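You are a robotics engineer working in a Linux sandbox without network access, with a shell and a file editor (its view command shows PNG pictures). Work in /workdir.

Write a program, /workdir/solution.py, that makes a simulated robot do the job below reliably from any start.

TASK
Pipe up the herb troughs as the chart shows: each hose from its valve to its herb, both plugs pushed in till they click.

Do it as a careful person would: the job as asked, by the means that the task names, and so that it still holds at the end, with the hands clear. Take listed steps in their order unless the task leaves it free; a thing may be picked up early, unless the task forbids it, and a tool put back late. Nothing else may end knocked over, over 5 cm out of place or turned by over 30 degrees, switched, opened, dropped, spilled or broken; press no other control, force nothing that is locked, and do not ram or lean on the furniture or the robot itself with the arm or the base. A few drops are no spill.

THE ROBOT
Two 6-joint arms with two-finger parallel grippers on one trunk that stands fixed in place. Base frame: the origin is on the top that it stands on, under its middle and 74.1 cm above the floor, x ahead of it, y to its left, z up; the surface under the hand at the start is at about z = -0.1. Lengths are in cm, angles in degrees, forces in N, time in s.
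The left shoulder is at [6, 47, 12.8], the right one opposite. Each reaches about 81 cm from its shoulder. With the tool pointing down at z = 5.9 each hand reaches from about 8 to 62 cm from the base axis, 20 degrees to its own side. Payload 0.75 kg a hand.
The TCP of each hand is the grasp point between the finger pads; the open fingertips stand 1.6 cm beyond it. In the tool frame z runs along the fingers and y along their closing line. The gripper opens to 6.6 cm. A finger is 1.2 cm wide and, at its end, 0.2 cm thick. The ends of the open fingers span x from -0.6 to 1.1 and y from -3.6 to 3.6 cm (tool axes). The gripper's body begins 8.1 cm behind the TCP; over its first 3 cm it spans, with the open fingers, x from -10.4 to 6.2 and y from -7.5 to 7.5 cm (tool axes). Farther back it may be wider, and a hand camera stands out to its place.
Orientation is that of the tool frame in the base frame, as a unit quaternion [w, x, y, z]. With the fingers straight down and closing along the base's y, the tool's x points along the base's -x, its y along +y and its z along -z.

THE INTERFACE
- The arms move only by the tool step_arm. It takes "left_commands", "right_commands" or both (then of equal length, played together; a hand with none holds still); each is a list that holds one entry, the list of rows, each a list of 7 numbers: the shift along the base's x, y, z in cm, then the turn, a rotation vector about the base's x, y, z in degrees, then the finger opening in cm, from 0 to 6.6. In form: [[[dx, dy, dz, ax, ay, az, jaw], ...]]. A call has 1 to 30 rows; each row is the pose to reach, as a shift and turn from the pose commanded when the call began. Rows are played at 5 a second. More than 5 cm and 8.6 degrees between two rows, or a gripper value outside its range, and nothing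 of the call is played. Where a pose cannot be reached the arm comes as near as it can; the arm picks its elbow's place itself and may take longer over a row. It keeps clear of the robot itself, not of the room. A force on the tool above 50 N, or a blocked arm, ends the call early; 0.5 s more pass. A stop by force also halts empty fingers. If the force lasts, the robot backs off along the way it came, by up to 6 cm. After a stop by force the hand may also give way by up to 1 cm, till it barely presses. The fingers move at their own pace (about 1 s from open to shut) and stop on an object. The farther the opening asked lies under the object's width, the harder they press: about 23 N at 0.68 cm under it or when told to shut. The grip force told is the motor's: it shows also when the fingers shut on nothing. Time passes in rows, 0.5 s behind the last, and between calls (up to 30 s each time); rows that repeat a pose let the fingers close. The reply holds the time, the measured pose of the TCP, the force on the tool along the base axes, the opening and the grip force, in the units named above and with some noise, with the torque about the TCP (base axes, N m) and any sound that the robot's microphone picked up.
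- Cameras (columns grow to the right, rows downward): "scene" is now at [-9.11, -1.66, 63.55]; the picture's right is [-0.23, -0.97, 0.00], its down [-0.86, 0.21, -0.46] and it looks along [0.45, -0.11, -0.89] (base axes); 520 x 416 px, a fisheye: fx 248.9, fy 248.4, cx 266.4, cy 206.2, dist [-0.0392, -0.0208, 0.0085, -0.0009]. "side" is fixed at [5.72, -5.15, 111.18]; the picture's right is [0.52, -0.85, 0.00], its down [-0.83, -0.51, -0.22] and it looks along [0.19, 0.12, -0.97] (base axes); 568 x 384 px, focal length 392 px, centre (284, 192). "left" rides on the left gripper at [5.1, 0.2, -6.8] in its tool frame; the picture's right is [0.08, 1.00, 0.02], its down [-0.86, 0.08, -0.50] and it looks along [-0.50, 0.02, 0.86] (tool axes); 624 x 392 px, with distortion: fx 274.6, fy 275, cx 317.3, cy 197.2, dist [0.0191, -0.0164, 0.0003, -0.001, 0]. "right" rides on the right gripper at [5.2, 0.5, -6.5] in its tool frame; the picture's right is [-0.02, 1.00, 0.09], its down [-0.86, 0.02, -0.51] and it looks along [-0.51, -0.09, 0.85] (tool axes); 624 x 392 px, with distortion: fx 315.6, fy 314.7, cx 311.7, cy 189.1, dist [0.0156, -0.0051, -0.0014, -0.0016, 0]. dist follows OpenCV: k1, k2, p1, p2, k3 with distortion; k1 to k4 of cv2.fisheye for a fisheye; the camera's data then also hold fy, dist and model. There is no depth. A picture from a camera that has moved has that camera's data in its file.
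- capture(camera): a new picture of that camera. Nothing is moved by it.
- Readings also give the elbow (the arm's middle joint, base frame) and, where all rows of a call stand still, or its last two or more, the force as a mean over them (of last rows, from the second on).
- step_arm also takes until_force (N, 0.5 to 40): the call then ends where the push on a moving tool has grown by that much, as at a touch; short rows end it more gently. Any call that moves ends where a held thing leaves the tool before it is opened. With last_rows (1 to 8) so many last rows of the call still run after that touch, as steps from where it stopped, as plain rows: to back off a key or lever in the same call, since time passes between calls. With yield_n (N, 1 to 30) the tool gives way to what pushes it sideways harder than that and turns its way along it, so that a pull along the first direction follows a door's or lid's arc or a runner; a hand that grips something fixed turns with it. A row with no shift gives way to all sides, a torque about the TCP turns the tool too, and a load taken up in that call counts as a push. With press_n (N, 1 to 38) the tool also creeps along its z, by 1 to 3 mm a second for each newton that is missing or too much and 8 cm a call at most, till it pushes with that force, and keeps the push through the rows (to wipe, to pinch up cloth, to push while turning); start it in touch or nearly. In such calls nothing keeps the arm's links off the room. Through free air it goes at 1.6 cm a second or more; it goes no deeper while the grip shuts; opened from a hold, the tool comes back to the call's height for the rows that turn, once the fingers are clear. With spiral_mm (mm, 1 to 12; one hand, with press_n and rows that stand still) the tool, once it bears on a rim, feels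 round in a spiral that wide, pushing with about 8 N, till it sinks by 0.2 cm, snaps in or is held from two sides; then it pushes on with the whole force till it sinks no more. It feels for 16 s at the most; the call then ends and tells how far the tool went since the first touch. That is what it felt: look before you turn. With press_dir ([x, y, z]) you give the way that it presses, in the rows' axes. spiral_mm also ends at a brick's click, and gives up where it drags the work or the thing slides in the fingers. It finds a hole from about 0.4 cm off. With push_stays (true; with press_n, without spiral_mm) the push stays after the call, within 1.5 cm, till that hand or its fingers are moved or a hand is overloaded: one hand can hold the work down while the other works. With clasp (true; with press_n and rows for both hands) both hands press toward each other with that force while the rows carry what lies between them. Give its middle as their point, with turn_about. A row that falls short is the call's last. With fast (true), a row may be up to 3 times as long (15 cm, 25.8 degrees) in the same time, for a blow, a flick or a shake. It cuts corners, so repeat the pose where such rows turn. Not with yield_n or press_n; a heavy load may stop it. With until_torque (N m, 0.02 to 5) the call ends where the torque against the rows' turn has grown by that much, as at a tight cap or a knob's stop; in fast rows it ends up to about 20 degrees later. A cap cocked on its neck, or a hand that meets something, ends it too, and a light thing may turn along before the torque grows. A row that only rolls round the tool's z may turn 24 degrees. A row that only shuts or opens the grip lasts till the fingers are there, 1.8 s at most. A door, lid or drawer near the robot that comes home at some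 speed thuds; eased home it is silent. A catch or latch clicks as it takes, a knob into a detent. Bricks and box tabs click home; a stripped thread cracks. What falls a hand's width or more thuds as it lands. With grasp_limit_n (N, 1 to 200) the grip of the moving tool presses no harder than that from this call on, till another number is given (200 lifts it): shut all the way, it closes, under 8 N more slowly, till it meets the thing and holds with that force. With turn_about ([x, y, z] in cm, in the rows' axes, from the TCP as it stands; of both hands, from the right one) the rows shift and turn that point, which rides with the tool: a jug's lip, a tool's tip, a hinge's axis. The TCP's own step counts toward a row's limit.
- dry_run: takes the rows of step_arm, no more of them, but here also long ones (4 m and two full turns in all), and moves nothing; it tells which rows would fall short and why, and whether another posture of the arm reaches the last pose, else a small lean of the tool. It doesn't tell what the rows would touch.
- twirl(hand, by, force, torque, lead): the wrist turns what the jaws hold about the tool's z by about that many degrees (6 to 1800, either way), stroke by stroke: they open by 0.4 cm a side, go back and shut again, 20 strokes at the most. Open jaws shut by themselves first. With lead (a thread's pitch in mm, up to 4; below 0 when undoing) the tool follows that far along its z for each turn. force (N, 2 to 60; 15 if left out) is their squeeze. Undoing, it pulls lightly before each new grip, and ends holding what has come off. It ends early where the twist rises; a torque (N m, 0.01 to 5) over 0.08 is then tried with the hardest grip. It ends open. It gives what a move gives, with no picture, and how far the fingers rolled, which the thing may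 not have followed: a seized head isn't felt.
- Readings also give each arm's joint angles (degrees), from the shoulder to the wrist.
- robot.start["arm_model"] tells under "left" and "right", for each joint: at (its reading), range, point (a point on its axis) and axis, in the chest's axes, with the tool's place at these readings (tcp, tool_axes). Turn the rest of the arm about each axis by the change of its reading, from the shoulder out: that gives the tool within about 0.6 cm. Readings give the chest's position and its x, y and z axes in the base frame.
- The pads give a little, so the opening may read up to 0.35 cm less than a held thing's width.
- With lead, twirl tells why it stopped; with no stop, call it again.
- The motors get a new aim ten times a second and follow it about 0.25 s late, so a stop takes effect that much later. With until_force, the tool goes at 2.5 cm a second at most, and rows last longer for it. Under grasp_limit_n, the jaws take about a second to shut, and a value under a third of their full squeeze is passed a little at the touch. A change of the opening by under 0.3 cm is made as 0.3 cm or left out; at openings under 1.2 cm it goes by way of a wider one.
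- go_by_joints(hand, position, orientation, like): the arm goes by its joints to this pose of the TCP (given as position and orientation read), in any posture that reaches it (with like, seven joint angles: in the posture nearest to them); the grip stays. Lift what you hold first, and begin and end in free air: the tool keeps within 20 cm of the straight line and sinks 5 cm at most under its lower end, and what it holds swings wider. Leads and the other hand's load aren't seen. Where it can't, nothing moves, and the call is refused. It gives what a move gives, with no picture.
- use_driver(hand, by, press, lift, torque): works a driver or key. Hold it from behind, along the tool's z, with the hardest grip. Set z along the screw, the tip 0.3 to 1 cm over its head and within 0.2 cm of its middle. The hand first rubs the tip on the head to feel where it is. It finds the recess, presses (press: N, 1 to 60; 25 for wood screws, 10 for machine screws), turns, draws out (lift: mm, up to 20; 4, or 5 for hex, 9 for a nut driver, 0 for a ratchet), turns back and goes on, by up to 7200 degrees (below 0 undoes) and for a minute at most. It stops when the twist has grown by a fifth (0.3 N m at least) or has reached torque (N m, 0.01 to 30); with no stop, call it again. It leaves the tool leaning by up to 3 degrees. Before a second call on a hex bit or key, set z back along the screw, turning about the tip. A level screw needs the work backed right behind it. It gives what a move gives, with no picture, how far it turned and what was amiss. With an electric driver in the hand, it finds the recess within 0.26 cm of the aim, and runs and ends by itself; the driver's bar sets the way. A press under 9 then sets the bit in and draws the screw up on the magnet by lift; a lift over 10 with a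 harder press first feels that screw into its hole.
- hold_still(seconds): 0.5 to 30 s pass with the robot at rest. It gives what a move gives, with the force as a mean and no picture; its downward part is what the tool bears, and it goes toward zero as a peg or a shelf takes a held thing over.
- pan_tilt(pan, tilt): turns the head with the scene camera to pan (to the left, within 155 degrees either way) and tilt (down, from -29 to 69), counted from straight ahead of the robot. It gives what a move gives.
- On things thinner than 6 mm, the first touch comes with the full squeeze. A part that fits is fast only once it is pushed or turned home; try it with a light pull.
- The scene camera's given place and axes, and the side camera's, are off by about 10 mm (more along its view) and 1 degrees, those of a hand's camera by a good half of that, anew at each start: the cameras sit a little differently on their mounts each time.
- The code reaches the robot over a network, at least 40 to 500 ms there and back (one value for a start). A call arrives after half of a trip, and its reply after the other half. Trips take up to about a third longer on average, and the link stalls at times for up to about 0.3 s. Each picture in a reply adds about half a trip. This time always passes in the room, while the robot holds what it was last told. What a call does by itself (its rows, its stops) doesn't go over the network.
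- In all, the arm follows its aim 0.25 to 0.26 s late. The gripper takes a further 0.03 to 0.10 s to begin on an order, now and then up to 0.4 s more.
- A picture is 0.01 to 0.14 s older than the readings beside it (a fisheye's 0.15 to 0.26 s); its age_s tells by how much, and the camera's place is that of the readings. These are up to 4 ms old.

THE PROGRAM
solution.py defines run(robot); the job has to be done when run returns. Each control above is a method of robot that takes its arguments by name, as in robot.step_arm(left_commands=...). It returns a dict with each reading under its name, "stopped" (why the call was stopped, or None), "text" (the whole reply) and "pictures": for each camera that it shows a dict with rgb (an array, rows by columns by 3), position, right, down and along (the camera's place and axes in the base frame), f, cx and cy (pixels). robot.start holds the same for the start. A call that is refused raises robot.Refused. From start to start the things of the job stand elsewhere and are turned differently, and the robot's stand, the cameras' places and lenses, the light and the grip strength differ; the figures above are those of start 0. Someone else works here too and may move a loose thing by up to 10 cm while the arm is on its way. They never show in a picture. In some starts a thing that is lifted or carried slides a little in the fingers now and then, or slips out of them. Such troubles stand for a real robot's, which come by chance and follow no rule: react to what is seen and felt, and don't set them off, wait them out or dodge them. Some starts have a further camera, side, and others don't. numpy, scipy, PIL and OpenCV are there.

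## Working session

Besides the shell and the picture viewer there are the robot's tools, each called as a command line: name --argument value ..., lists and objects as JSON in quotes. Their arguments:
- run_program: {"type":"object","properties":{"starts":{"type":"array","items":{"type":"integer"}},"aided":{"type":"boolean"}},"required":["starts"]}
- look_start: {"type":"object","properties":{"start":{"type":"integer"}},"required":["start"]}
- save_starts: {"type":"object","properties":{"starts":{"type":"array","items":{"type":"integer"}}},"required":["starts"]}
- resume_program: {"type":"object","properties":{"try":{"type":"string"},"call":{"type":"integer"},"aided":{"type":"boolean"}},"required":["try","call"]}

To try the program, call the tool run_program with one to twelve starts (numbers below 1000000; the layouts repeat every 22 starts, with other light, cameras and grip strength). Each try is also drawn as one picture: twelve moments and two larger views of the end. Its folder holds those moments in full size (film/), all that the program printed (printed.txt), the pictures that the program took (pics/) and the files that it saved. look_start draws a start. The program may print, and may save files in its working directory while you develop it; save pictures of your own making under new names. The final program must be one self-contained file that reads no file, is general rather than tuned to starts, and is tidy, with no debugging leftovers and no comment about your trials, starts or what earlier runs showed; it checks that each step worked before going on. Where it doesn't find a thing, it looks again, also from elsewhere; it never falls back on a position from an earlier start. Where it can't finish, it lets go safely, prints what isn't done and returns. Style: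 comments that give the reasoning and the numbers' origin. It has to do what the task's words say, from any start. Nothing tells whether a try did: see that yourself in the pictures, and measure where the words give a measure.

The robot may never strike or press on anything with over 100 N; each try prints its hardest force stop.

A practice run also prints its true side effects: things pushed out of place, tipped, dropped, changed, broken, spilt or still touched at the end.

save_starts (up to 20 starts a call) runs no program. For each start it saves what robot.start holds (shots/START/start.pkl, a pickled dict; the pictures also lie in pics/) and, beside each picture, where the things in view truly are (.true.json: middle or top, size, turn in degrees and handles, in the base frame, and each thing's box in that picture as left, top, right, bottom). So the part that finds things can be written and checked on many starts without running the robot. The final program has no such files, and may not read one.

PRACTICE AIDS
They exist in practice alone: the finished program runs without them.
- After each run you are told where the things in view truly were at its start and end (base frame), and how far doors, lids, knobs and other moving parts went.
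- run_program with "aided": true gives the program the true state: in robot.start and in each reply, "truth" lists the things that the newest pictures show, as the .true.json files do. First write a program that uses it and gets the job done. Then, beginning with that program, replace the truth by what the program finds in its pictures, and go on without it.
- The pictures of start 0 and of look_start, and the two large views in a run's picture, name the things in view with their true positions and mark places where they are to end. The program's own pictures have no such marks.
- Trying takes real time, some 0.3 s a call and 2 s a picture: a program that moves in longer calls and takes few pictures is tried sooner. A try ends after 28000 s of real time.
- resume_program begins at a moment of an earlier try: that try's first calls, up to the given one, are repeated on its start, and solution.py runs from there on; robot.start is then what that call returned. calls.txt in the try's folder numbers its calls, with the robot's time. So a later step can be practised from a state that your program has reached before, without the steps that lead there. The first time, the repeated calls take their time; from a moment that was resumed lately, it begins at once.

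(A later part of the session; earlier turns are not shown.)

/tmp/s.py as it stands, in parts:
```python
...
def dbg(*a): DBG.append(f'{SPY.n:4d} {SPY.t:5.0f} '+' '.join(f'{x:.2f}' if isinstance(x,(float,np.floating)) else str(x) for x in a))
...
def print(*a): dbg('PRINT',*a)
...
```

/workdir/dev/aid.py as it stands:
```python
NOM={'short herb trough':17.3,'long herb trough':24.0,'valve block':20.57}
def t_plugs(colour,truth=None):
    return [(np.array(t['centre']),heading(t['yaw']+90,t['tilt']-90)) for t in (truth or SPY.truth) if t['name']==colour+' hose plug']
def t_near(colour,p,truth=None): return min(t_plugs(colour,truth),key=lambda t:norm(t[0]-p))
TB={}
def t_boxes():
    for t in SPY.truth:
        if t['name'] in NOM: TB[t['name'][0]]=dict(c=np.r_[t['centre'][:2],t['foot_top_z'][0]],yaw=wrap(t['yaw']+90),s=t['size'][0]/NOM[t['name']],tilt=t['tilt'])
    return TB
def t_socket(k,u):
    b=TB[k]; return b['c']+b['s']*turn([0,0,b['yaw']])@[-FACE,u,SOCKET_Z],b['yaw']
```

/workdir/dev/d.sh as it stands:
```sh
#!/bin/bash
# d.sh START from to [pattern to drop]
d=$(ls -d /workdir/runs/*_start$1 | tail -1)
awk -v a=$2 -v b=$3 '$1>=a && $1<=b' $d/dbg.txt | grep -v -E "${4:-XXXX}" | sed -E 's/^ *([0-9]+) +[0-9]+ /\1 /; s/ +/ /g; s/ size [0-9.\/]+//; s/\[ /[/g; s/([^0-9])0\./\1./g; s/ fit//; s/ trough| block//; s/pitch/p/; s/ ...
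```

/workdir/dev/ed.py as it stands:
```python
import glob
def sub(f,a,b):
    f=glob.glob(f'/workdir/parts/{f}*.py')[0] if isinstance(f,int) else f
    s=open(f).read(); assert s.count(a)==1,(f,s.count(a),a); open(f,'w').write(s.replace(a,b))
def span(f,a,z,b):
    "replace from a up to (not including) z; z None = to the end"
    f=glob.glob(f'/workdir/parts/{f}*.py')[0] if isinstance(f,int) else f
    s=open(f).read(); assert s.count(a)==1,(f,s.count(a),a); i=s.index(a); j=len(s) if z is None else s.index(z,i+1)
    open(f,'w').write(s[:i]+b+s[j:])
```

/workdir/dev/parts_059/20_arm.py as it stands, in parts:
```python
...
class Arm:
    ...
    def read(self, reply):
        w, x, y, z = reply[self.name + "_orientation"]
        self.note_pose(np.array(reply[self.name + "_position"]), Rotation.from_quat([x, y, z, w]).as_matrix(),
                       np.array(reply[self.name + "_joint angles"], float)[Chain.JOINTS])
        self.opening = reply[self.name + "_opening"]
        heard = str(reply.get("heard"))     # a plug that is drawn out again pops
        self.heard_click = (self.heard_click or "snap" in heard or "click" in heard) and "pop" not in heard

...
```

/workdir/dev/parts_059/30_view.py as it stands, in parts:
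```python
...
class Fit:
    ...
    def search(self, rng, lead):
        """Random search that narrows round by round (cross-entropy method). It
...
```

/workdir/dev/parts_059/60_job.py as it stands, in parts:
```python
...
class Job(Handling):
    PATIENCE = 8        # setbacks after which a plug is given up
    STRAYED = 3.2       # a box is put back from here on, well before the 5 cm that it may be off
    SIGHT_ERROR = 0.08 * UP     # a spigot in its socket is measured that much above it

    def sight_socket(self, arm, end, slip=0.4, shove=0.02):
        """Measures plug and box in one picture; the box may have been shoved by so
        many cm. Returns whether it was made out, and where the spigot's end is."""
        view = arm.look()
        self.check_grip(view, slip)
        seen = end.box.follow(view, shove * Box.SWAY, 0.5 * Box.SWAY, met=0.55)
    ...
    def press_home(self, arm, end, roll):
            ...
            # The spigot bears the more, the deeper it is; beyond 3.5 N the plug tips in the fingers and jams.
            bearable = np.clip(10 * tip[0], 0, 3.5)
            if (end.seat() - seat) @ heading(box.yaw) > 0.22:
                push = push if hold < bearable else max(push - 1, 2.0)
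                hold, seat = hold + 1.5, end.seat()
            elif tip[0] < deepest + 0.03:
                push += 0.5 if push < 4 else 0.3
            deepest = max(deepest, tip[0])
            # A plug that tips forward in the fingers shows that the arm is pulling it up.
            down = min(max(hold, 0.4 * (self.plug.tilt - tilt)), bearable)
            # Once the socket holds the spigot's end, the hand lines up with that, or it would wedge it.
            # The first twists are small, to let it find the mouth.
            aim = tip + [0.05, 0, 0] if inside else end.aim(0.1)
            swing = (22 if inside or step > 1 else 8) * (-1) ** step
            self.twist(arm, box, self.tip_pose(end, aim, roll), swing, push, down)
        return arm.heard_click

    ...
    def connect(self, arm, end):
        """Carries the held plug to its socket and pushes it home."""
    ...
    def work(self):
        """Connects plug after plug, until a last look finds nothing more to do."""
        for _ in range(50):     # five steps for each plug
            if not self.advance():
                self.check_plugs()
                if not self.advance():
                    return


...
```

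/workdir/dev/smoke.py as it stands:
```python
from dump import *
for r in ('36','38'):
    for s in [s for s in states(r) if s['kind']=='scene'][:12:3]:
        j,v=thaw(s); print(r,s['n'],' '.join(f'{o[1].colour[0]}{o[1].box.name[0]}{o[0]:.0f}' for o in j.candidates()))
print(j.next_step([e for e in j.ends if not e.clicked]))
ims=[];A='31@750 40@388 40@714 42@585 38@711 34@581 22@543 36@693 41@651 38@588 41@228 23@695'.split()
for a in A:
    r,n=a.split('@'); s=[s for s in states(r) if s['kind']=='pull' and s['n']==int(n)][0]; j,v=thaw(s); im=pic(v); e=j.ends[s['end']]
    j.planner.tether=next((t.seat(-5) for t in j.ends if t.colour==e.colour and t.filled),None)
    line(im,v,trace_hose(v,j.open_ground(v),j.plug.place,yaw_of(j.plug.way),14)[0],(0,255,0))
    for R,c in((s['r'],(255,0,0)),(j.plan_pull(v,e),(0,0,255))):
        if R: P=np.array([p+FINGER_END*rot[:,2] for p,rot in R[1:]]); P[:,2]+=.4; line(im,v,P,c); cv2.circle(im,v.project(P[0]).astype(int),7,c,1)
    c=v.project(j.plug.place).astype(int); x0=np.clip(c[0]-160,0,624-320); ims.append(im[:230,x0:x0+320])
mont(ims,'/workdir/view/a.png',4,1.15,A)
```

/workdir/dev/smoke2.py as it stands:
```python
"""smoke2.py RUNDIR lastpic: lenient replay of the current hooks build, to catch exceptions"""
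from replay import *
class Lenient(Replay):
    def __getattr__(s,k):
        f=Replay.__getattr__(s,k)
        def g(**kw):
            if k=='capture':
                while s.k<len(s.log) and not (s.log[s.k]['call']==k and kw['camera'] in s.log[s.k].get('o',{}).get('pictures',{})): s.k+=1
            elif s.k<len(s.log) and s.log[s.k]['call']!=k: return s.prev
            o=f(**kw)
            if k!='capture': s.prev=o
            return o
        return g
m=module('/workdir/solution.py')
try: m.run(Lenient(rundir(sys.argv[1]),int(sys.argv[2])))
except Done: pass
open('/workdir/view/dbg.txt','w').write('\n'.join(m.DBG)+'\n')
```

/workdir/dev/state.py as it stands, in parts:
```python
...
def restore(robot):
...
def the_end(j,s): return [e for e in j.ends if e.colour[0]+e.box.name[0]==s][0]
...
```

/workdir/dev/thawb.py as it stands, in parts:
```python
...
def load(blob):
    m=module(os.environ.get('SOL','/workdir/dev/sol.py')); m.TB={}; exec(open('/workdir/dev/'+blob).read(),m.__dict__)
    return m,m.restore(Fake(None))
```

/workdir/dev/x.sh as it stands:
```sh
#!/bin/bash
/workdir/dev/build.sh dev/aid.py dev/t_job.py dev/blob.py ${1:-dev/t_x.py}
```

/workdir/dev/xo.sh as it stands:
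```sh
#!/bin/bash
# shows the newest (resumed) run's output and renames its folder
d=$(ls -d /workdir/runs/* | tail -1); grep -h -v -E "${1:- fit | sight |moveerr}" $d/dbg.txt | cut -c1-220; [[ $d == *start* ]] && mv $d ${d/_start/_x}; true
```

View /workdir/view/a.png

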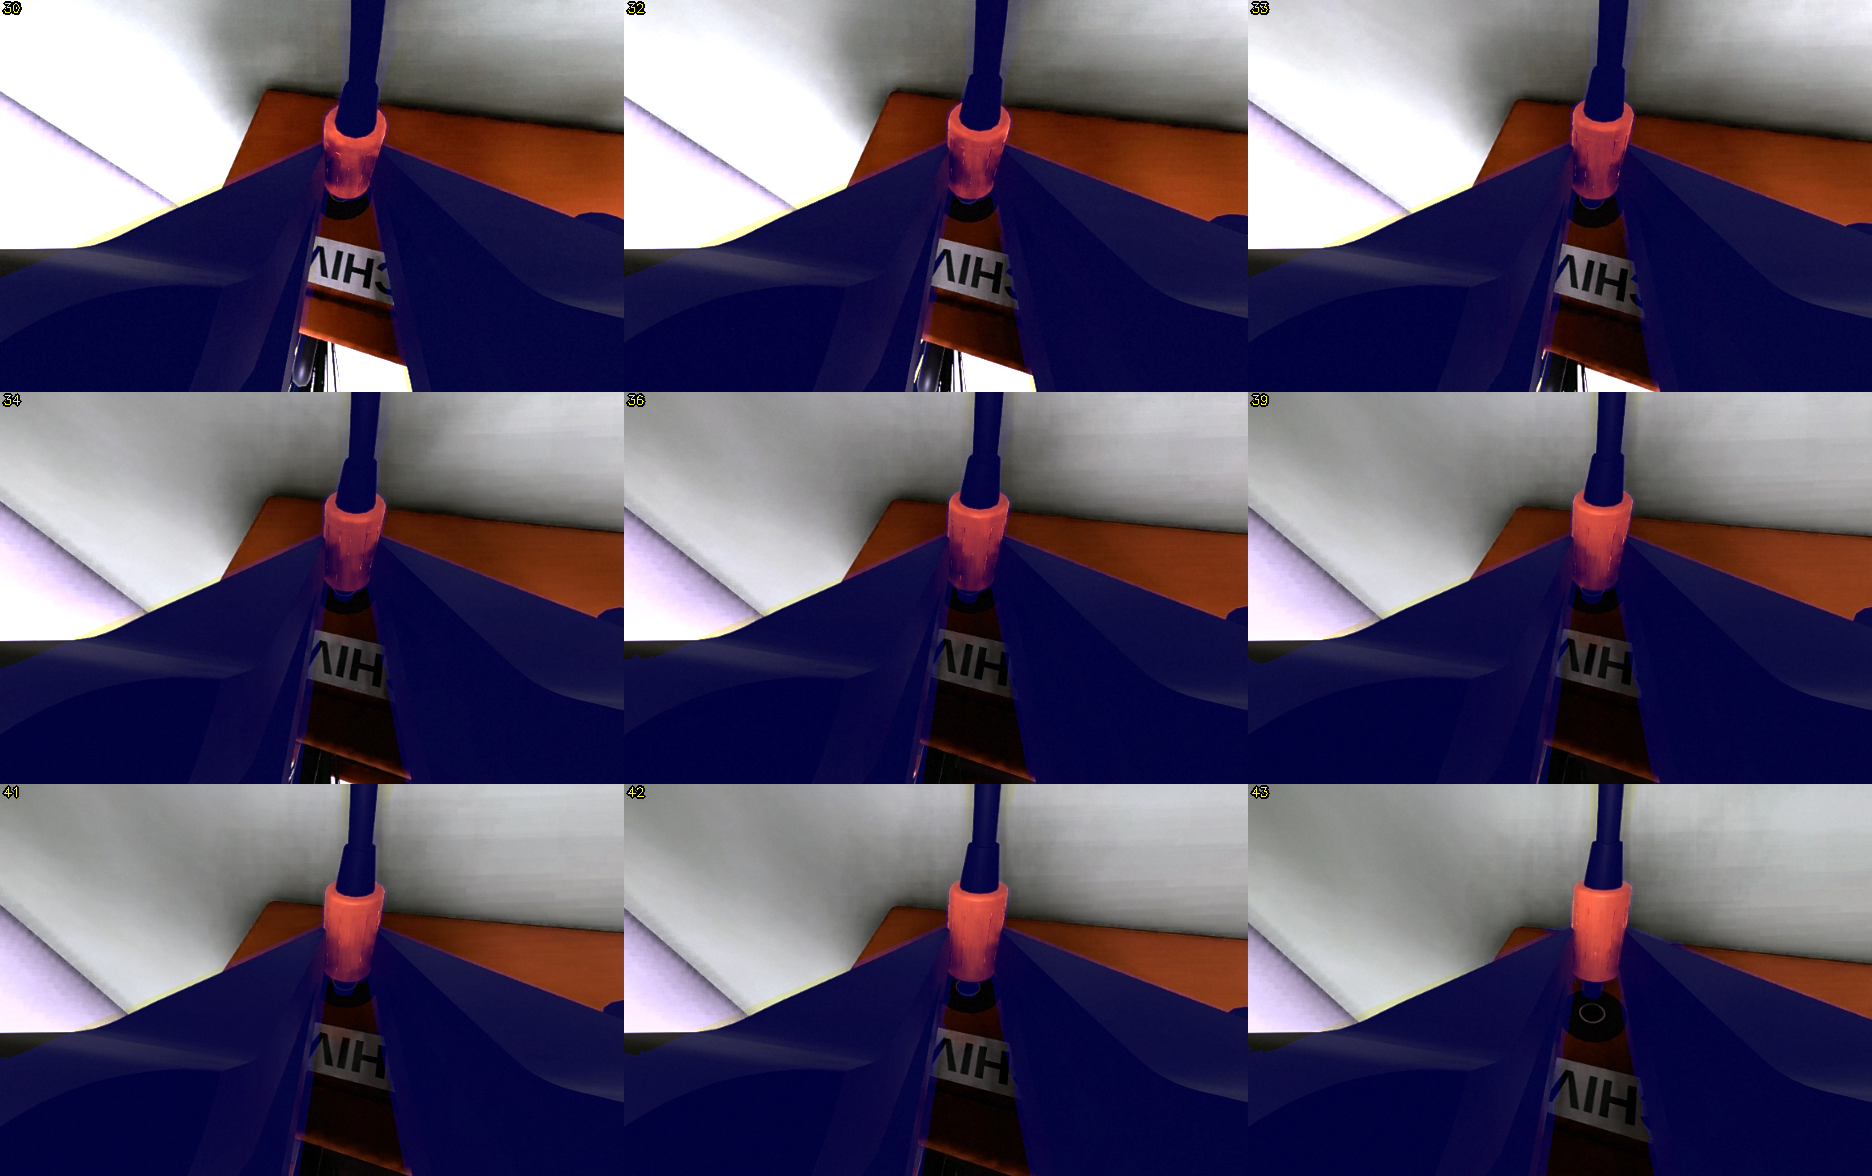

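```bash
cd /workdir; dev/d.sh 158 60 116 "long ok|twist" | cut -c1-110; echo;  dev/d.sh 158 142 293 "long ok|twist|sight" | cut -c1-110 | awk 'NR%3==0'; echo;  dev/d.sh 158 634 775 "long ok|twist|sight" | cut -c1-110 | awk 'NR%3==0'; cat dev/data8.py | sed -n 1,60p
```

```text
61 p23 Plug ok .97/59 z1.7 
62 shut 1.26
62 gripped 1.26 [.47 . 1.18 . -28.39]
64 p24 Plug ok .87/62 z.2 held [.46 -.01 1.16 -.05 -28.27] 
65 CONNECT the orange plug at the long -7.59 [.11 -10. -4. 3. ]
68 p25 Plug ok .89/62 z.1 held [.46 -.01 1.17 .01 -28.18] 
68 p25 long ok .97/30 z.6 
68 sight [-4.01 .07 2.96] 
70 p26 Plug ok .89/61 z.1 held [.46 -.01 1.17 .03 -28.15] 
70 p26 long ok 1.00/43 z.7 
70 sight [-3.47 -.26 -.23] 
72 p27 Plug ok .90/61 z.1 held [.46 -.01 1.16 . -28.03] 
72 p27 long ok 1.00/46 z.5 
72 sight [-2.27 .15 -.06] 
74 p28 Plug ok .89/61 z.0 held [.46 -.01 1.16 .01 -28.03] 
74 p28 long ok 1.00/46 z.6 
74 sight [-1.26 .03 -.15] 
76 p29 Plug ok .90/61 z.0 held [.47 -.01 1.15 .02 -28.03] 
76 p29 long ok 1.00/40 z.4 
76 sight [-.71 -.02 -.11] 
77 work_in roll -10
78 p30 Plug ok .90/61 z.0 held [.47 -.01 1.15 .05 -28.02] 
78 p30 long ok 1.00/33 z.3 
78 sight [-.06 .12 .03] 
81 p31 Plug ok .89/62 z.6 held [.48 -.01 1.16 -.18 -26.26] 
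81 p31 long ok 1.00/31 z.4 
81 sight [.14 -.01 -.04] 
84 p32 Plug ok .89/63 z.9 held [.51 -.01 1.18 -.22 -23.7 ] 
84 p32 long ok 1.00/30 z.3 
84 sight [.13 .02 . ] 
87 p33 Plug ok .88/65 z1.9 held [.55 -.01 1.21 -.03 -17.8 ] 
87 p33 long ok .94/31 z.6 
87 sight [.1 . -.03] 
90 p34 Plug ok .86/65 z.5 held [.54 -.01 1.24 -.18 -16.47] 
90 p34 long ok .79/28 z.3 
90 sight [.4 -.04 -.05] 
92 p35 Plug ok .86/65 z.8 held [.55 -.01 1.27 -.21 -13.99] 
92 p35 long ok .82/28 z.4 
92 sight [.47 -.04 -.03] 
95 p36 Plug ok .86/66 z.4 held [.55 -.02 1.29 -.31 -12.9 ] 
95 p36 long ok .76/25 z.2 
95 sight [.52 -.03 -.06] 
98 p37 Plug ok .84/68 z.4 held [.55 -.01 1.31 -.28 -11.72] 
98 p37 long ok .76/25 z.2 
98 sight [.55 -.04 -.05] 
101 p38 Plug ok .84/68 z.2 held [.55 -.01 1.33 -.31 -11.32] 
101 p38 long ok .72/25 z.9 
101 sight [.61 -.06 -.1 ] 
103 p39 Plug ok .85/68 z.2 held [.55 -.01 1.34 -.3 -10.91] 
103 p39 long ok .80/25 z1.7 
103 sight [.51 -.06 -.09] 
106 p40 Plug ok .85/68 z.3 held [.56 -.01 1.35 -.27 -10.16] 
106 p40 long ok .76/25 z.8 
106 sight [.54 -.07 -.14] 
108 p41 Plug ok .86/69 z.2 held [.56 -.01 1.37 -.18 -9.47] 
108 p41 long ok .75/24 z1.6 
108 sight [.47 -.05 -.14] 
111 p42 Plug ok .86/70 z.7 held [.58 -.01 1.38 -.15 -7.27] 
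111 p42 long ok .79/24 z1.6 
111 sight [.34 -.05 -.2 ] 
113 p43 Plug ok .85/67 z1.0 held [.59 -.01 1.4 -.2 -3.95] 
113 p43 long ok .85/33 z.8 
113 sight [-.02 -.17 -.89] 
114 p44 Plug ok .84/67 z.4 held [.58 -.01 1.41 -.29 -2.74] 
114 p44 long ok .84/32 z.1 
114 sight [-.02 -.17 -.85] 
115 work_in -> False
115 PRINT the orange plug at the long: the socket cannot be reached with this grip
115 LAY DOWN

145 p54 long ok .96/28 z.6 
149 p56 Plug ok .92/60 z.0 held [-.09 -.01 1.15 -.08 -33.9 ] 
151 p57 long ok 1.00/35 z.3 
155 p59 Plug ok .90/60 z.0 held [-.1 -.01 1.15 -.07 -33.85] 
157 p60 Plug ok .90/60 z.0 held [-.1 -.01 1.15 -.09 -33.86] 
160 p61 long ok 1.00/32 z.4 
166 p63 Plug ok .92/60 z.0 held [-.09 -.01 1.15 -.14 -33.86] 
169 p64 long ok 1.00/32 z.4 
175 p66 Plug ok .92/61 z.0 held [-.09 -.01 1.15 -.21 -33.95] 
178 p67 long ok 1.00/33 z.4 
184 p69 Plug ok .92/61 z.0 held [-.09 -.01 1.16 -.28 -34.48] 
187 p70 long ok 1.00/32 z.9 
193 p72 Plug ok .90/61 z.0 held [-.08 -.01 1.16 -.26 -34.45] 
196 p73 long ok 1.00/32 z1.0 
202 p75 Plug ok .89/61 z.1 held [-.08 -.01 1.15 -.29 -34.16] 
205 p76 long ok 1.00/33 z.9 
211 p78 Plug ok .89/61 z.1 held [-.08 -.01 1.15 -.31 -33.59] 
214 p79 long ok 1.00/33 z.8 
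220 p81 Plug ok .89/61 z.1 held [-.09 -.01 1.16 -.34 -32.79] 
223 p82 long ok 1.00/33 z.6 
229 p84 Plug ok .90/62 z.1 held [-.08 -.01 1.16 -.35 -32.02] 
232 p85 long ok .97/32 z.4 
238 p87 Plug ok .90/62 z.1 held [-.07 -.01 1.14 -.38 -31.23] 
241 p88 long ok 1.00/33 z.3 
247 p90 Plug ok .92/62 z.1 held [-.05 -.01 1.13 -.35 -30.68] 
250 p91 long ok 1.00/33 z.4 
256 p93 Plug ok .90/61 z.1 held [-.04 -.01 1.12 -.39 -29.85] 
259 p94 long ok .97/33 z.9 
265 p96 Plug ok .88/60 z.1 held [-.03 -.01 1.12 -.42 -28.91] 
268 p97 long ok 1.00/33 z.6 
274 p99 Plug ok .88/60 z.1 held [-.01 -.01 1.1 -.39 -28.24] 
277 p100 long ok .97/32 z.6 
283 p102 Plug ok .89/61 z.1 held [.01 -.01 1.09 -.33 -27.34] 
285 p103 long ok 1.00/32 z.6 
289 p105 Plug ok .88/59 z.2 held [.02 -.01 1.08 -.33 -26.27] 
291 p106 Plug ok .88/59 z.1 held [.02 -.01 1.07 -.35 -26.13] 
292 p107 Plug ok .88/59 z.0 held [.02 -.01 1.07 -.36 -26.14] 

642 p240 long ok .91/110 z1.6 
646 p242 Plug ok .90/61 z.1 held [.09 -.01 1.12 -.34 -33.93] 
648 p243 long ok .91/92 z.4 
651 work_in roll -10
655 p246 Plug ok .90/61 z.2 held [.11 -.01 1.1 -.23 -33.36] 
658 p247 long ok .89/66 z.5 
664 p249 Plug ok .90/61 z.4 held [.11 -.01 1.1 -.16 -34.45] 
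667 p250 long ok .90/60 z.5 
673 p252 Plug ok .90/61 z.1 held [.13 -.01 1.11 -.12 -33.88] 
676 p253 long ok .91/57 z.8 
682 p255 Plug ok .92/62 z.1 held [.14 -.01 1.14 -.06 -32.34] 
685 p256 long ok .92/53 z.6 
691 p258 Plug ok .90/62 z.3 held [.15 -.01 1.14 -.07 -33.03] 
694 p259 long ok .90/51 z1.3 
700 p261 Plug ok .90/61 z.2 held [.16 -. 1.16 .06 -31.44] 
703 p262 long ok .93/57 z.5 
709 p264 Plug ok .87/62 z.8 held [.21 -.01 1.21 .14 -24.44] 
711 p265 long ok .89/56 z.9 
715 p267 Plug ok .85/65 z.6 held [.24 -.01 1.25 .02 -18.84] 
717 p268 long ok .88/52 z.7 
721 p270 Plug ok .83/66 z.3 held [.26 -.01 1.29 .04 -15.87] 
723 p271 long ok .88/57 z.8 
727 p273 Plug ok .83/66 z.2 held [.27 -.01 1.33 -.03 -13.11] 
729 p274 long ok .85/53 z.8 
733 p276 Plug ok .85/67 z.2 held [.27 -.01 1.36 -.06 -10.88] 
735 p277 long ok .84/55 z1.2 
739 p279 Plug ok .85/68 z.2 held [.28 -. 1.4 -.01 -9.13] 
741 p280 long ok .82/60 z.9 
745 p282 Plug ok .84/68 z.1 held [.28 -. 1.41 -.01 -8.52] 
747 p283 long ok .79/53 z1.2 
751 p285 Plug ok .84/69 z.2 held [.29 -. 1.43 .01 -7.68] 
753 p286 long ok .85/59 z1.2 
757 p288 Plug ok .87/68 z.3 held [.29 -.01 1.46 .16 -9.35] 
759 p289 long ok .84/64 z.7 
763 p291 Plug ok .88/67 z.1 held [.3 -.01 1.48 .2 -10.78] 
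765 p292 long ok .85/65 z1.1 
769 p294 Plug ok .90/68 z.1 held [.3 -.01 1.49 .25 -10.33] 
771 p295 long ok .80/56 z1.0 
772 work_in -> Stuck
import sys,pickle; sys.path.insert(0,'/workdir/dev')
from sol import *; from mont import mont
np.set_printoptions(suppress=True,linewidth=200,precision=2)
S8=[0,2,4,6,9,11,13,17]
def load(s): return pickle.load(open(f'/workdir/runs/008_start{s}/log.pkl','rb'))
def bgr(rgb): return np.ascontiguousarray(np.clip(rgb,0,255).astype(np.uint8)[...,::-1])
class Fake:
    def __init__(s,start): s.start=start; s.o=None
    def capture(s,camera): return s.o
def mkboxes(B): return [Box(B,'short herb trough',8.65,[4.28,-4.28]),Box(B,'valve block',10.28,[7.62,3.81,0,-3.81,-7.62]),Box(B,'long herb trough',12.0,[7.59,0,-7.59])]
def draw(view,fits,k=1,hid=True):
    im=bgr(view.rgb*150)
    if hid: im[view.hidden,0]//=2; im[view.hidden,0]+=60
    im=cv2.resize(im,None,fx=k,fy=k,interpolation=cv2.INTER_CUBIC)
    for f in fits:
        if not hasattr(f,'dev'): continue
        for e,u,g,t,v,s in zip(*f.dev):
            if abs(u).max()<3000: cv2.circle(im,tuple((((u+.5)*k-.5)*16).round().astype(int).tolist()),16,(128,128,128) if not v else (0,255,0) if abs(g)<1.5*s and t>.3 else (255,0,255),-1,cv2.LINE_AA,4)
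    return im
```

```bash
cd /workdir; cat > dev/o_tilt.py <<'EOF'
import sys,re,glob,numpy as np
R=[]
for d in [d for r in sys.argv[1:] for d in sorted(glob.glob(f'/workdir/runs/{r}_start*'))]:
    cur=None
    for l in open(d+'/dbg.txt'):
        w=l.split()
        if len(w)<3: continue
        if w[2]=='CONNECT': name=w[4][0]+w[8][0]
        if w[2]=='work_in' and w[3]=='roll': cur=dict(n=int(w[0]),rows=[],roll=w[4])
        if cur and 'held' in l: h=[float(x) for x in re.search(r'held \[(.*?)\]',l)[1].split()]
        if cur and w[2]=='sight': s=[float(x) for x in re.search(r'\[(.*?)\]',l)[1].split()]
        if cur and w[2]=='twist' and float(w[-1])>0: cur['rows'].append((s[0],-h[4],float(w[-1]),float(w[4][1:]),h[0]))
        if cur and w[2]=='work_in' and w[3]=='->':
            if len(cur['rows'])>1: R.append((d.split('/')[-1],name,cur['n'],cur['roll'],np.array(cur['rows']),w[4]))
            cur=None
dn=np.array([r[4][:,1].min()-r[4][0,1] for r in R]); up=np.array([r[4][:,1].max()-r[4][0,1] for r in R])
print(len(R),'down pct',np.percentile(dn,[1,5,10,25,50]).round(1),'up pct',np.percentile(up,[50,75,90,95,99]).round(1))
for r,a,b in zip(R,dn,up):
    if a<-5 or b>7 or len(r[4])>19:
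        A=r[4]; k=max(1,len(A)//9)
        print(*r[:4],r[5],len(A),f'x{A[0,4]:.2f}',' '.join(f'{x[0]:.2f}/{x[1]:.0f}/{x[2]:.0f}/{x[3]:.0f}'.replace('0.','.') for x in A[::k]))
EOF
python3 dev/o_tilt.py 043 048 055 058
```

```text
430 down pct [-26.6  -9.7  -3.1  -1.1  -0.2] up pct [0.2 0.9 2.2 3.  4.7]
043_start58 wl 528 0 True 6 x0.26 -.02/27/2/0 .31/26/2/0 .40/23/2/0 .49/21/2/0 .65/21/2/0 .76/21/2/0
043_start60 ov 85 -10 True 8 x0.26 -.10/34/2/0 .01/34/2/0 .17/33/2/0 .29/33/2/0 .37/32/2/2 .39/30/2/2 .51/30/2/2 .63/29/2/2
043_start60 wv 609 0 True 8 x0.26 -.16/33/2/0 .05/27/2/0 .20/25/2/0 .36/24/2/0 .47/23/2/0 .50/22/2/0 .62/22/2/0 .71/22/2/0
043_start71 wl 257 0 False 22 x0.16 -.04/28/2/0 .33/25/2/0 .43/25/2/0 .47/25/3/0 .47/26/3/2 .49/25/4/2 .48/25/4/3 .49/21/5/3 .54/17/6/3 .60/12/6/4 .49/6/6/5
043_start71 wl 538 0 False 24 x0.19 -.07/27/2/0 .35/30/2/1 .41/29/2/1 .45/27/3/0 .51/28/4/0 .51/28/4/2 .53/28/4/3 .51/26/5/3 .58/25/5/4 .56/20/6/4 .62/13/6/6 .42/5/5/4
043_start71 yl 732 0 False 20 x0.13 -.06/27/2/0 .40/28/2/0 .54/28/2/0 .58/28/3/0 .60/28/4/2 .60/28/4/3 .61/28/5/3 .58/25/5/4 .56/20/5/6 .51/11/4/5
043_start71 wl 1036 0 False 24 x0.21 -.07/27/2/0 .16/27/2/0 .45/28/2/0 .53/28/2/0 .57/29/3/1 .54/29/4/2 .57/29/4/2 .55/29/5/3 .53/27/5/4 .43/19/6/4 .57/12/6/6 .38/4/5/4
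043_start71 rs 1327 0 True 16 x0.12 -.12/34/2/0 .03/32/2/0 .02/31/2/0 .12/30/2/0 .27/30/2/0 .27/30/3/0 .33/29/3/0 .32/28/4/0 .35/28/4/0 .45/27/4/0 .50/26/4/0 .51/26/4/0 .51/25/5/0 .53/24/5/0 .48/24/5/0 .60/23/5/0
048_start105 wl 136 -10 True 7 x0.17 -.16/33/2/0 .27/32/2/0 .41/31/2/0 .47/28/2/0 .54/27/2/0 .65/28/2/0 .77/28/2/0
048_start105 bs 867 0 False 35 x0.41 -.12/28/2/0 .04/28/2/0 .10/28/3/1 .31/28/2/3 .36/28/3/4 .35/27/3/4 .33/25/3/3 .42/24/3/4 .40/23/4/4 .39/20/4/4 .42/17/3/4 .38/12/3/4
048_start105 bs 1054 -10 False 20 x0.21 -.09/35/2/0 -.02/35/2/0 .03/35/2/0 .14/33/2/1 .20/30/2/2 .35/28/2/3 .44/27/2/3 .51/25/3/3 .46/21/4/4 .45/12/4/4
048_start105 yl 1269 -10 True 12 x0.22 -.06/34/2/0 .06/32/2/0 .13/30/2/0 .18/27/2/0 .28/26/2/0 .36/26/2/0 .40/25/2/0 .39/25/2/0 .42/25/3/0 .46/25/3/0 .53/25/3/0 .63/25/3/0
048_start71 wv 224 0 True 16 x0.28 -.16/34/2/0 .05/28/2/0 .08/24/2/0 .03/20/3/0 .17/19/3/0 .35/18/3/0 .45/18/3/0 .47/17/4/0 .54/18/4/0 .53/17/4/0 .58/16/4/0 .57/17/4/0 .59/16/5/0 .59/16/5/0 .60/16/5/0 .74/16/5/0
048_start71 rv 427 0 False 25 x0.19 -.17/34/2/0 .07/23/2/0 .19/20/2/0 .25/19/2/0 .48/19/2/0 .53/18/3/0 .58/17/4/0 .62/16/4/0 .63/15/5/0 .64/14/6/0 .66/13/6/2 .60/11/6/4 .58/6/6/6
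048_start71 rs 553 0 True 13 x0.16 -.03/34/2/0 .09/31/2/0 .09/30/2/0 .19/28/2/0 .39/28/2/0 .45/27/2/0 .47/24/3/0 .51/23/3/0 .54/23/3/0 .57/23/4/0 .58/22/4/0 .64/22/4/0 .85/22/4/0
048_start71 rv 628 0 Stuck 31 x0.20 -.19/41/2/0 .11/41/2/0 .26/41/3/0 .35/41/4/0 .39/40/5/0 .41/40/5/2 .47/39/6/3 .43/39/6/4 .48/34/7/4 .61/29/7/6 .68/19/7/6
048_start71 rv 735 10 False 24 x0.25 .46/48/2/0 .29/46/2/2 .23/40/4/2 .30/38/4/2 .39/36/5/2 .42/36/5/3 .46/33/6/3 .57/32/6/3 .56/29/6/4 .67/24/6/4 .74/20/7/4 .76/16/7/6
048_start71 bv 925 -10 False 29 x0.13 -.14/34/2/0 .11/25/2/0 .41/26/3/0 .48/26/4/0 .51/25/5/2 .56/22/5/2 .57/21/6/3 .57/17/7/3 .58/13/7/4 .53/6/8/4
048_start71 rv 1261 0 False 27 x0.28 -.07/28/2/0 .13/28/2/0 .44/27/3/0 .53/27/4/2 .59/25/4/2 .64/24/5/3 .65/18/6/3 .68/14/6/4 .55/5/7/6
048_start88 bs 86 -10 True 6 x0.22 -.05/34/2/0 .17/31/2/0 .38/30/2/0 .52/29/2/0 .65/29/2/0 .78/29/2/0
048_start88 bv 145 10 True 8 x0.40 -.09/30/2/0 .10/23/2/0 .26/21/2/0 .41/19/2/0 .50/17/2/0 .59/17/2/0 .69/17/2/0 .79/17/2/0
048_start93 wv 232 0 True 10 x0.32 -.17/34/2/0 .04/27/2/0 .13/23/2/0 .31/22/2/0 .44/21/2/0 .50/20/2/0 .56/20/2/0 .59/19/2/0 .66/19/2/0 .73/19/2/0
055_start132 bv 80 0 True 7 x0.32 -.14/28/2/0 .26/26/2/0 .40/23/2/0 .50/21/2/0 .54/20/2/0 .64/20/2/0 .73/19/2/0
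055_start143 bs 203 10 True 10 x0.23 -.15/27/2/0 .22/28/2/0 .31/28/2/0 .37/27/2/0 .39/26/2/0 .43/25/2/0 .44/23/3/0 .49/22/3/0 .50/21/4/0 .66/22/4/0
055_start144 bv 451 -10 True 10 x-0.02 -.09/34/2/0 .16/34/2/0 .34/33/2/0 .51/38/2/1 .45/34/2/0 .52/32/3/0 .58/31/3/0 .63/29/3/0 .64/29/4/0 .80/30/4/0
055_start147 bs 106 -10 True 29 x0.09 -.11/34/2/0 .13/35/2/0 .36/35/2/0 .44/34/3/2 .53/33/4/3 .59/32/3/4 .64/30/3/4 .67/29/2/4 .73/27/2/4 .78/25/3/4
055_start152 rv 500 0 True 20 x0.12 -.16/33/2/0 -.00/34/2/0 .11/34/4/0 .35/34/4/0 .44/34/4/0 .50/33/4/0 .50/33/5/0 .53/33/6/0 .57/32/6/0 .60/33/7/0
058_start158 ol 77 -10 False 13 x0.47 -.06/28/2/0 .14/26/2/0 .13/24/2/0 .10/18/3/0 .40/16/3/0 .47/14/3/0 .52/13/3/0 .55/12/4/0 .61/11/4/0 .51/11/4/2 .54/10/4/2 .47/9/4/3 .34/7/4/3
058_start158 ol 156 -10 False 45 x-0.10 -.16/34/2/0 .09/34/4/0 .42/35/4/0 .43/34/5/3 .45/33/5/4 .44/32/5/4 .45/31/5/4 .42/29/4/4 .46/28/4/4
058_start158 ol 302 0 False 32 x0.02 -.07/26/2/0 .33/26/2/0 .40/26/2/2 .49/25/4/2 .56/25/4/3 .48/24/3/4 .44/23/3/4 .48/21/3/4 .39/20/3/4 .47/18/3/4 .42/17/3/4
058_start158 yl 651 -10 Stuck 51 x0.10 -.16/34/2/0 .29/34/3/0 .50/32/4/0 .46/32/5/2 .51/23/6/3 .60/16/6/4 .66/12/5/4 .66/9/5/4 .67/8/5/4 .53/11/5/4 .67/10/6/4
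058_start158 bv 1026 0 True 17 x0.09 -.14/36/2/0 .00/30/2/0 .08/30/2/0 -.01/30/2/0 .12/29/2/0 .12/30/3/0 .31/30/3/0 .35/30/3/0 .40/30/3/0 .43/30/4/0 .47/30/4/0 .46/30/4/0 .46/30/4/0 .47/30/5/0 .53/30/5/0 .53/30/5/0 .75/31/5/0
058_start158 rv 1171 0 True 12 x0.14 -.15/34/2/0 -.01/33/2/0 .13/33/2/0 .24/33/2/0 .29/33/2/0 .33/32/2/0 .35/31/2/0 .36/31/3/0 .40/30/3/0 .41/30/4/0 .45/29/4/0 .45/30/4/0
058_start171 ov 114 -20 False 8 x0.05 -.18/41/2/0 .02/41/2/0 .16/39/2/2 .15/36/2/2 .07/28/3/1 -.17/28/2/0 -.01/27/2/0 -.08/26/2/0
058_start171 ov 526 -10 True 27 x0.19 -.21/47/2/0 .02/48/2/0 .25/49/3/1 .35/49/4/1 .47/50/5/1 .44/50/5/2 .42/50/6/2 .45/49/7/3 .61/47/7/3
```

```bash
cd /workdir; cat > /tmp/e.py <<'EOF'
import sys; sys.path.insert(0,'/workdir/dev')
from ed import *
sub(60,"""            # A plug that tips forward in the fingers shows that the arm is pulling it up.
            down = min(max(hold, 0.4 * (self.plug.tilt - tilt)), bearable)
""","""            # A plug that tips in the fingers shows that the arm is pulling it up, or bears down too much.
            down = np.clip(min(hold, bearable) + 0.4 * (self.plug.tilt - tilt), -min(bearable, 2), bearable)
""")
EOF
python3 /tmp/e.py; python3 dev/state.py 058_start158 65; cat > dev/t_x.py <<'EOF'
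def test(robot):
    j=restore(robot); e=the_end(j,'ol'); j.PATIENCE=1
    n=[0]; tw=Job.twist
    def t2(*a,**k):
        n[0]+=1
        if n[0]>22: raise KeyError
        return tw(*a,**k)
    Job.twist=t2
    j.connect(j.plug.arm,e)
EOF
dev/x.sh
```

```text
ok ('orange', 'right')
```

resume_program --try "058_start158" --call 65

```text
start 158: the program ran to its end; ended at 220 s after 51 calls; force stops 0; side effects: none; picture: runs/060_start158/film.png
truly, at the start (base frame, cm): drip hose with red plugs middle [19.3, 29.5, -0.3]; red hose plug middle [27.5, 41.2, 0.1], turned -62.0 degrees; red hose plug middle [32.6, 25.9, 0.1], turned -70.0 degrees; drip hose with blue plugs middle [20.5, 10.1, -0.1]; blue hose plug middle [32.6, 10.5, 0.1], turned -115.0 degrees; blue hose plug middle [31.0, 3.5, 0.1], turned -97.0 degrees; drip hose with yellow plugs middle [24.9, 0.8, -0.3]; yellow hose plug middle [36.5, 6.4, 0.1], turned -88.0 degrees; yellow hose plug middle [36.9, -4.0, 0.1], turned -88.0 degrees; drip hose with white plugs middle [23.9, -22.7, -0.3]; white hose plug middle [27.2, -10.0, 0.1], turned -46.0 degrees; white hose plug middle [38.0, -20.1, 0.1], turned -59.0 degrees; drip hose with orange plugs middle [28.1, -35.1, -0.3]; orange hose plug middle [40.2, -30.3, 0.1], turned -96.0 degrees; orange hose plug middle [39.5, -39.2, 0.1], turned -82.0 degrees; valve block middle [50.4, -2.1, 4.1], turned -85.0 degrees
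truly, at the end (base frame, cm): drip hose with red plugs middle [19.3, 29.5, -0.3]; red hose plug middle [27.5, 41.2, 0.1], turned -62.0 degrees; red hose plug middle [32.6, 25.9, 0.1], turned -70.0 degrees; drip hose with blue plugs middle [20.5, 10.1, -0.1]; blue hose plug middle [32.6, 10.5, 0.1], turned -115.0 degrees; blue hose plug middle [31.0, 3.5, 0.1], turned -97.0 degrees; drip hose with yellow plugs middle [24.9, 0.8, -0.3]; yellow hose plug middle [36.5, 6.4, 0.1], turned -88.0 degrees; yellow hose plug middle [36.9, -4.0, 0.1], turned -88.0 degrees; drip hose with white plugs middle [23.9, -22.7, -0.3]; white hose plug middle [27.2, -10.0, 0.1], turned -46.0 degrees; white hose plug middle [38.0, -20.1, 0.1], turned -59.0 degrees; drip hose with orange plugs middle [30.9, -33.1, 1.2]; orange hose plug middle [40.1, -29.8, 0.1], turned -106.0 degrees; orange hose plug middle [44.3, -35.6, 4.0], turned -106.0 degrees; long herb trough middle [52.2, -29.8, 6.0], turned -105.0 degrees
```

```bash
cd /workdir; dev/xo.sh "moveerr|trough ok" | awk '{$1=$1};1' | tail -70
```

```text
0 0 CONNECT the orange plug at the long trough -7.59 [ 0.11 -10. -4. 3. ]
3 112 fit p1 Plug ok 0.89/63 z0.1 held [ 0.46 -0.01 1.18 -0.04 -28.21]
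3 112 sight [-4.07 0.09 2.9 ]
5 114 fit p2 Plug ok 0.90/62 z0.1 held [ 0.46 -0.01 1.17 -0.01 -28.16]
5 114 sight [-3.5 -0.24 -0.25]
7 116 fit p3 Plug ok 0.90/62 z0.1 held [ 0.46 -0.01 1.16 -0.04 -28.03]
7 116 sight [-2.29 0.26 -0.06]
9 118 fit p4 Plug ok 0.92/62 z0.0 held [ 0.46 -0.01 1.16 -0.02 -28. ]
9 118 sight [-1.26 0.04 -0.08]
11 120 fit p5 Plug ok 0.90/62 z0.1 held [ 0.46 -0.01 1.16 -0.01 -27.99]
11 120 sight [-0.66 -0.14 -0.02]
13 122 fit p6 Plug ok 0.90/62 z0.0 held [ 0.47 -0.01 1.16 -0. -27.96]
13 122 sight [-0.44 0.03 -0.09]
14 123 work_in roll -10
15 123 fit p7 Plug ok 0.90/61 z0.0 held [ 0.47 -0.01 1.15 0.04 -27.98]
15 123 sight [-0.13 0.09 0.01]
15 123 twist 8 d0.0 2.00
18 132 fit p8 Plug ok 0.89/62 z0.8 held [ 0.49 -0.01 1.17 -0.18 -25.72]
18 132 sight [ 0.05 -0.02 -0.07]
18 132 twist -8 d-0.5 2.00
21 140 fit p9 Plug ok 0.87/63 z0.4 held [ 0.5 -0.01 1.17 -0.23 -24.69]
21 140 sight [0.08 0.02 0.04]
21 140 twist 22 d-0.8 2.00
24 148 fit p10 Plug ok 0.89/63 z0.3 held [ 0.5 -0.01 1.18 -0.26 -23.69]
24 148 sight [ 0.04 0.01 -0.02]
24 148 twist -22 d-0.4 2.50
27 157 fit p11 Plug ok 0.86/65 z0.2 held [ 0.51 -0.01 1.19 -0.26 -23.02]
27 157 sight [0.15 0.02 0.02]
27 157 twist 22 d-1.5 2.50
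30 165 fit p12 Plug ok 0.84/63 z0.9 held [ 0.49 -0.01 1.2 -0.27 -25.9 ]
30 165 sight [ 0.39 0. -0. ]
30 165 twist -22 d-0.8 2.50
33 173 fit p13 Plug ok 0.87/63 z0.3 held [ 0.5 -0.01 1.2 -0.22 -25.28]
33 173 sight [0.45 0. 0. ]
33 173 twist 22 d-1.1 2.50
36 181 fit p14 Plug ok 0.81/63 z0.4 held [ 0.51 -0.01 1.2 -0.26 -24.2 ]
36 181 sight [ 0.46 0.01 -0.01]
36 181 twist -22 d-1.5 3.00
39 189 fit p15 Plug ok 0.83/64 z0.2 held [ 0.52 -0.01 1.2 -0.27 -23.8 ]
39 189 sight [0.52 0.01 0. ]
39 189 twist 22 d-1.7 3.00
42 198 fit p16 Plug ok 0.87/63 z0.1 held [ 0.52 -0.01 1.2 -0.18 -24.23]
42 198 sight [ 0.5 0.01 -0.01]
42 198 twist -22 d-1.5 3.50
45 206 fit p17 Plug ok 0.87/63 z0.2 held [ 0.53 -0.01 1.21 -0.23 -23.61]
45 206 sight [ 0.55 0. -0.01]
45 206 twist 22 d-1.7 4.00
46 213 heard snap
48 214 fit p18 Plug ok 0.87/63 z0.6 held [ 0.52 -0.01 1.21 -0.24 -25.54]
48 214 sight [0.83 0.01 0.01]
48 214 work_in -> True
51 220 END cpu 4.79 pics 18
```

```bash
cd /workdir; cat > /tmp/e.py <<'EOF'
import sys; sys.path.insert(0,'/workdir/dev')
from ed import *
sub(20,"""        self.opening = reply[self.name + "_opening"]
""","""        self.opening, self.time = reply[self.name + "_opening"], reply["time"]
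""")
sub(60,"""    STRAYED = 3.2 ""","""    TIME_LIMIT = 4200   # seconds: about three times as long as ten plugs take
    STRAYED = 3.2 """)
sub(60,"""        for _ in range(50):     # five steps for each plug
""","""        for _ in range(50):     # five steps for each plug
            if max(arm.time for arm in self.arms) > self.TIME_LIMIT:
                return
""")
EOF
python3 /tmp/e.py; grep -n "1450" dev/*.py | cut -c1-200; cat dev/b.sh dev/build.sh; python3 - <<'EOF'
import pickle
D=pickle.load(open('/workdir/runs/058_start159/log.pkl','rb'))
print({e['call']:e.get('o',{}).get('time') for e in D['log']}, D['start']['time'])
EOF
```

```text
dev/devlog.py:14:            if s.n>1450: raise RuntimeError('call cap')
#!/bin/bash
/workdir/dev/build.sh dev/aid.py dev/t_job.py
#!/bin/bash
cd /workdir; cat parts/*.py > dev/sol.py
if [ -n "$1" ]; then cat dev/sol.py $* dev/devlog.py > solution.py; else cp dev/sol.py solution.py; fi
python3 -m py_compile solution.py
{'step_arm': 1390.9, 'go_by_joints': 1391.9, 'capture': None, 'pan_tilt': 30.1, 'hold_still': 31.3} 0.0
```

```bash
cd /workdir; sed -i 's/s.n>1450/s.n>1300/' dev/devlog.py; dev/build.sh; cd dev; python3 smoke.py 2>&1 | tail -5; ./b.sh; python3 smoke2.py 048_start81 60 2>&1 | tail -3; grep -c . ../view/dbg.txt; grep -A8 Traceback ../view/dbg.txt | head -20; rm -rf parts_061; cp -r ../parts parts_061
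```

```text
38 50 ov49 ol50 yv53 yl58 bs67 rv69 rs71 wl85 bv89 wv125
38 223 bv27 ov35 ol39 rs39 rv40 wl63 wv109
38 339 rs36 ov36 ol38 wl63 wv108
38 507 ov26 wl49
(<sol.End object at 0x7fa1555d2960>, array([ 31.94, -27.28,   0.36]), <sol.Arm object at 0x7fa1555e36b0>)
135
```

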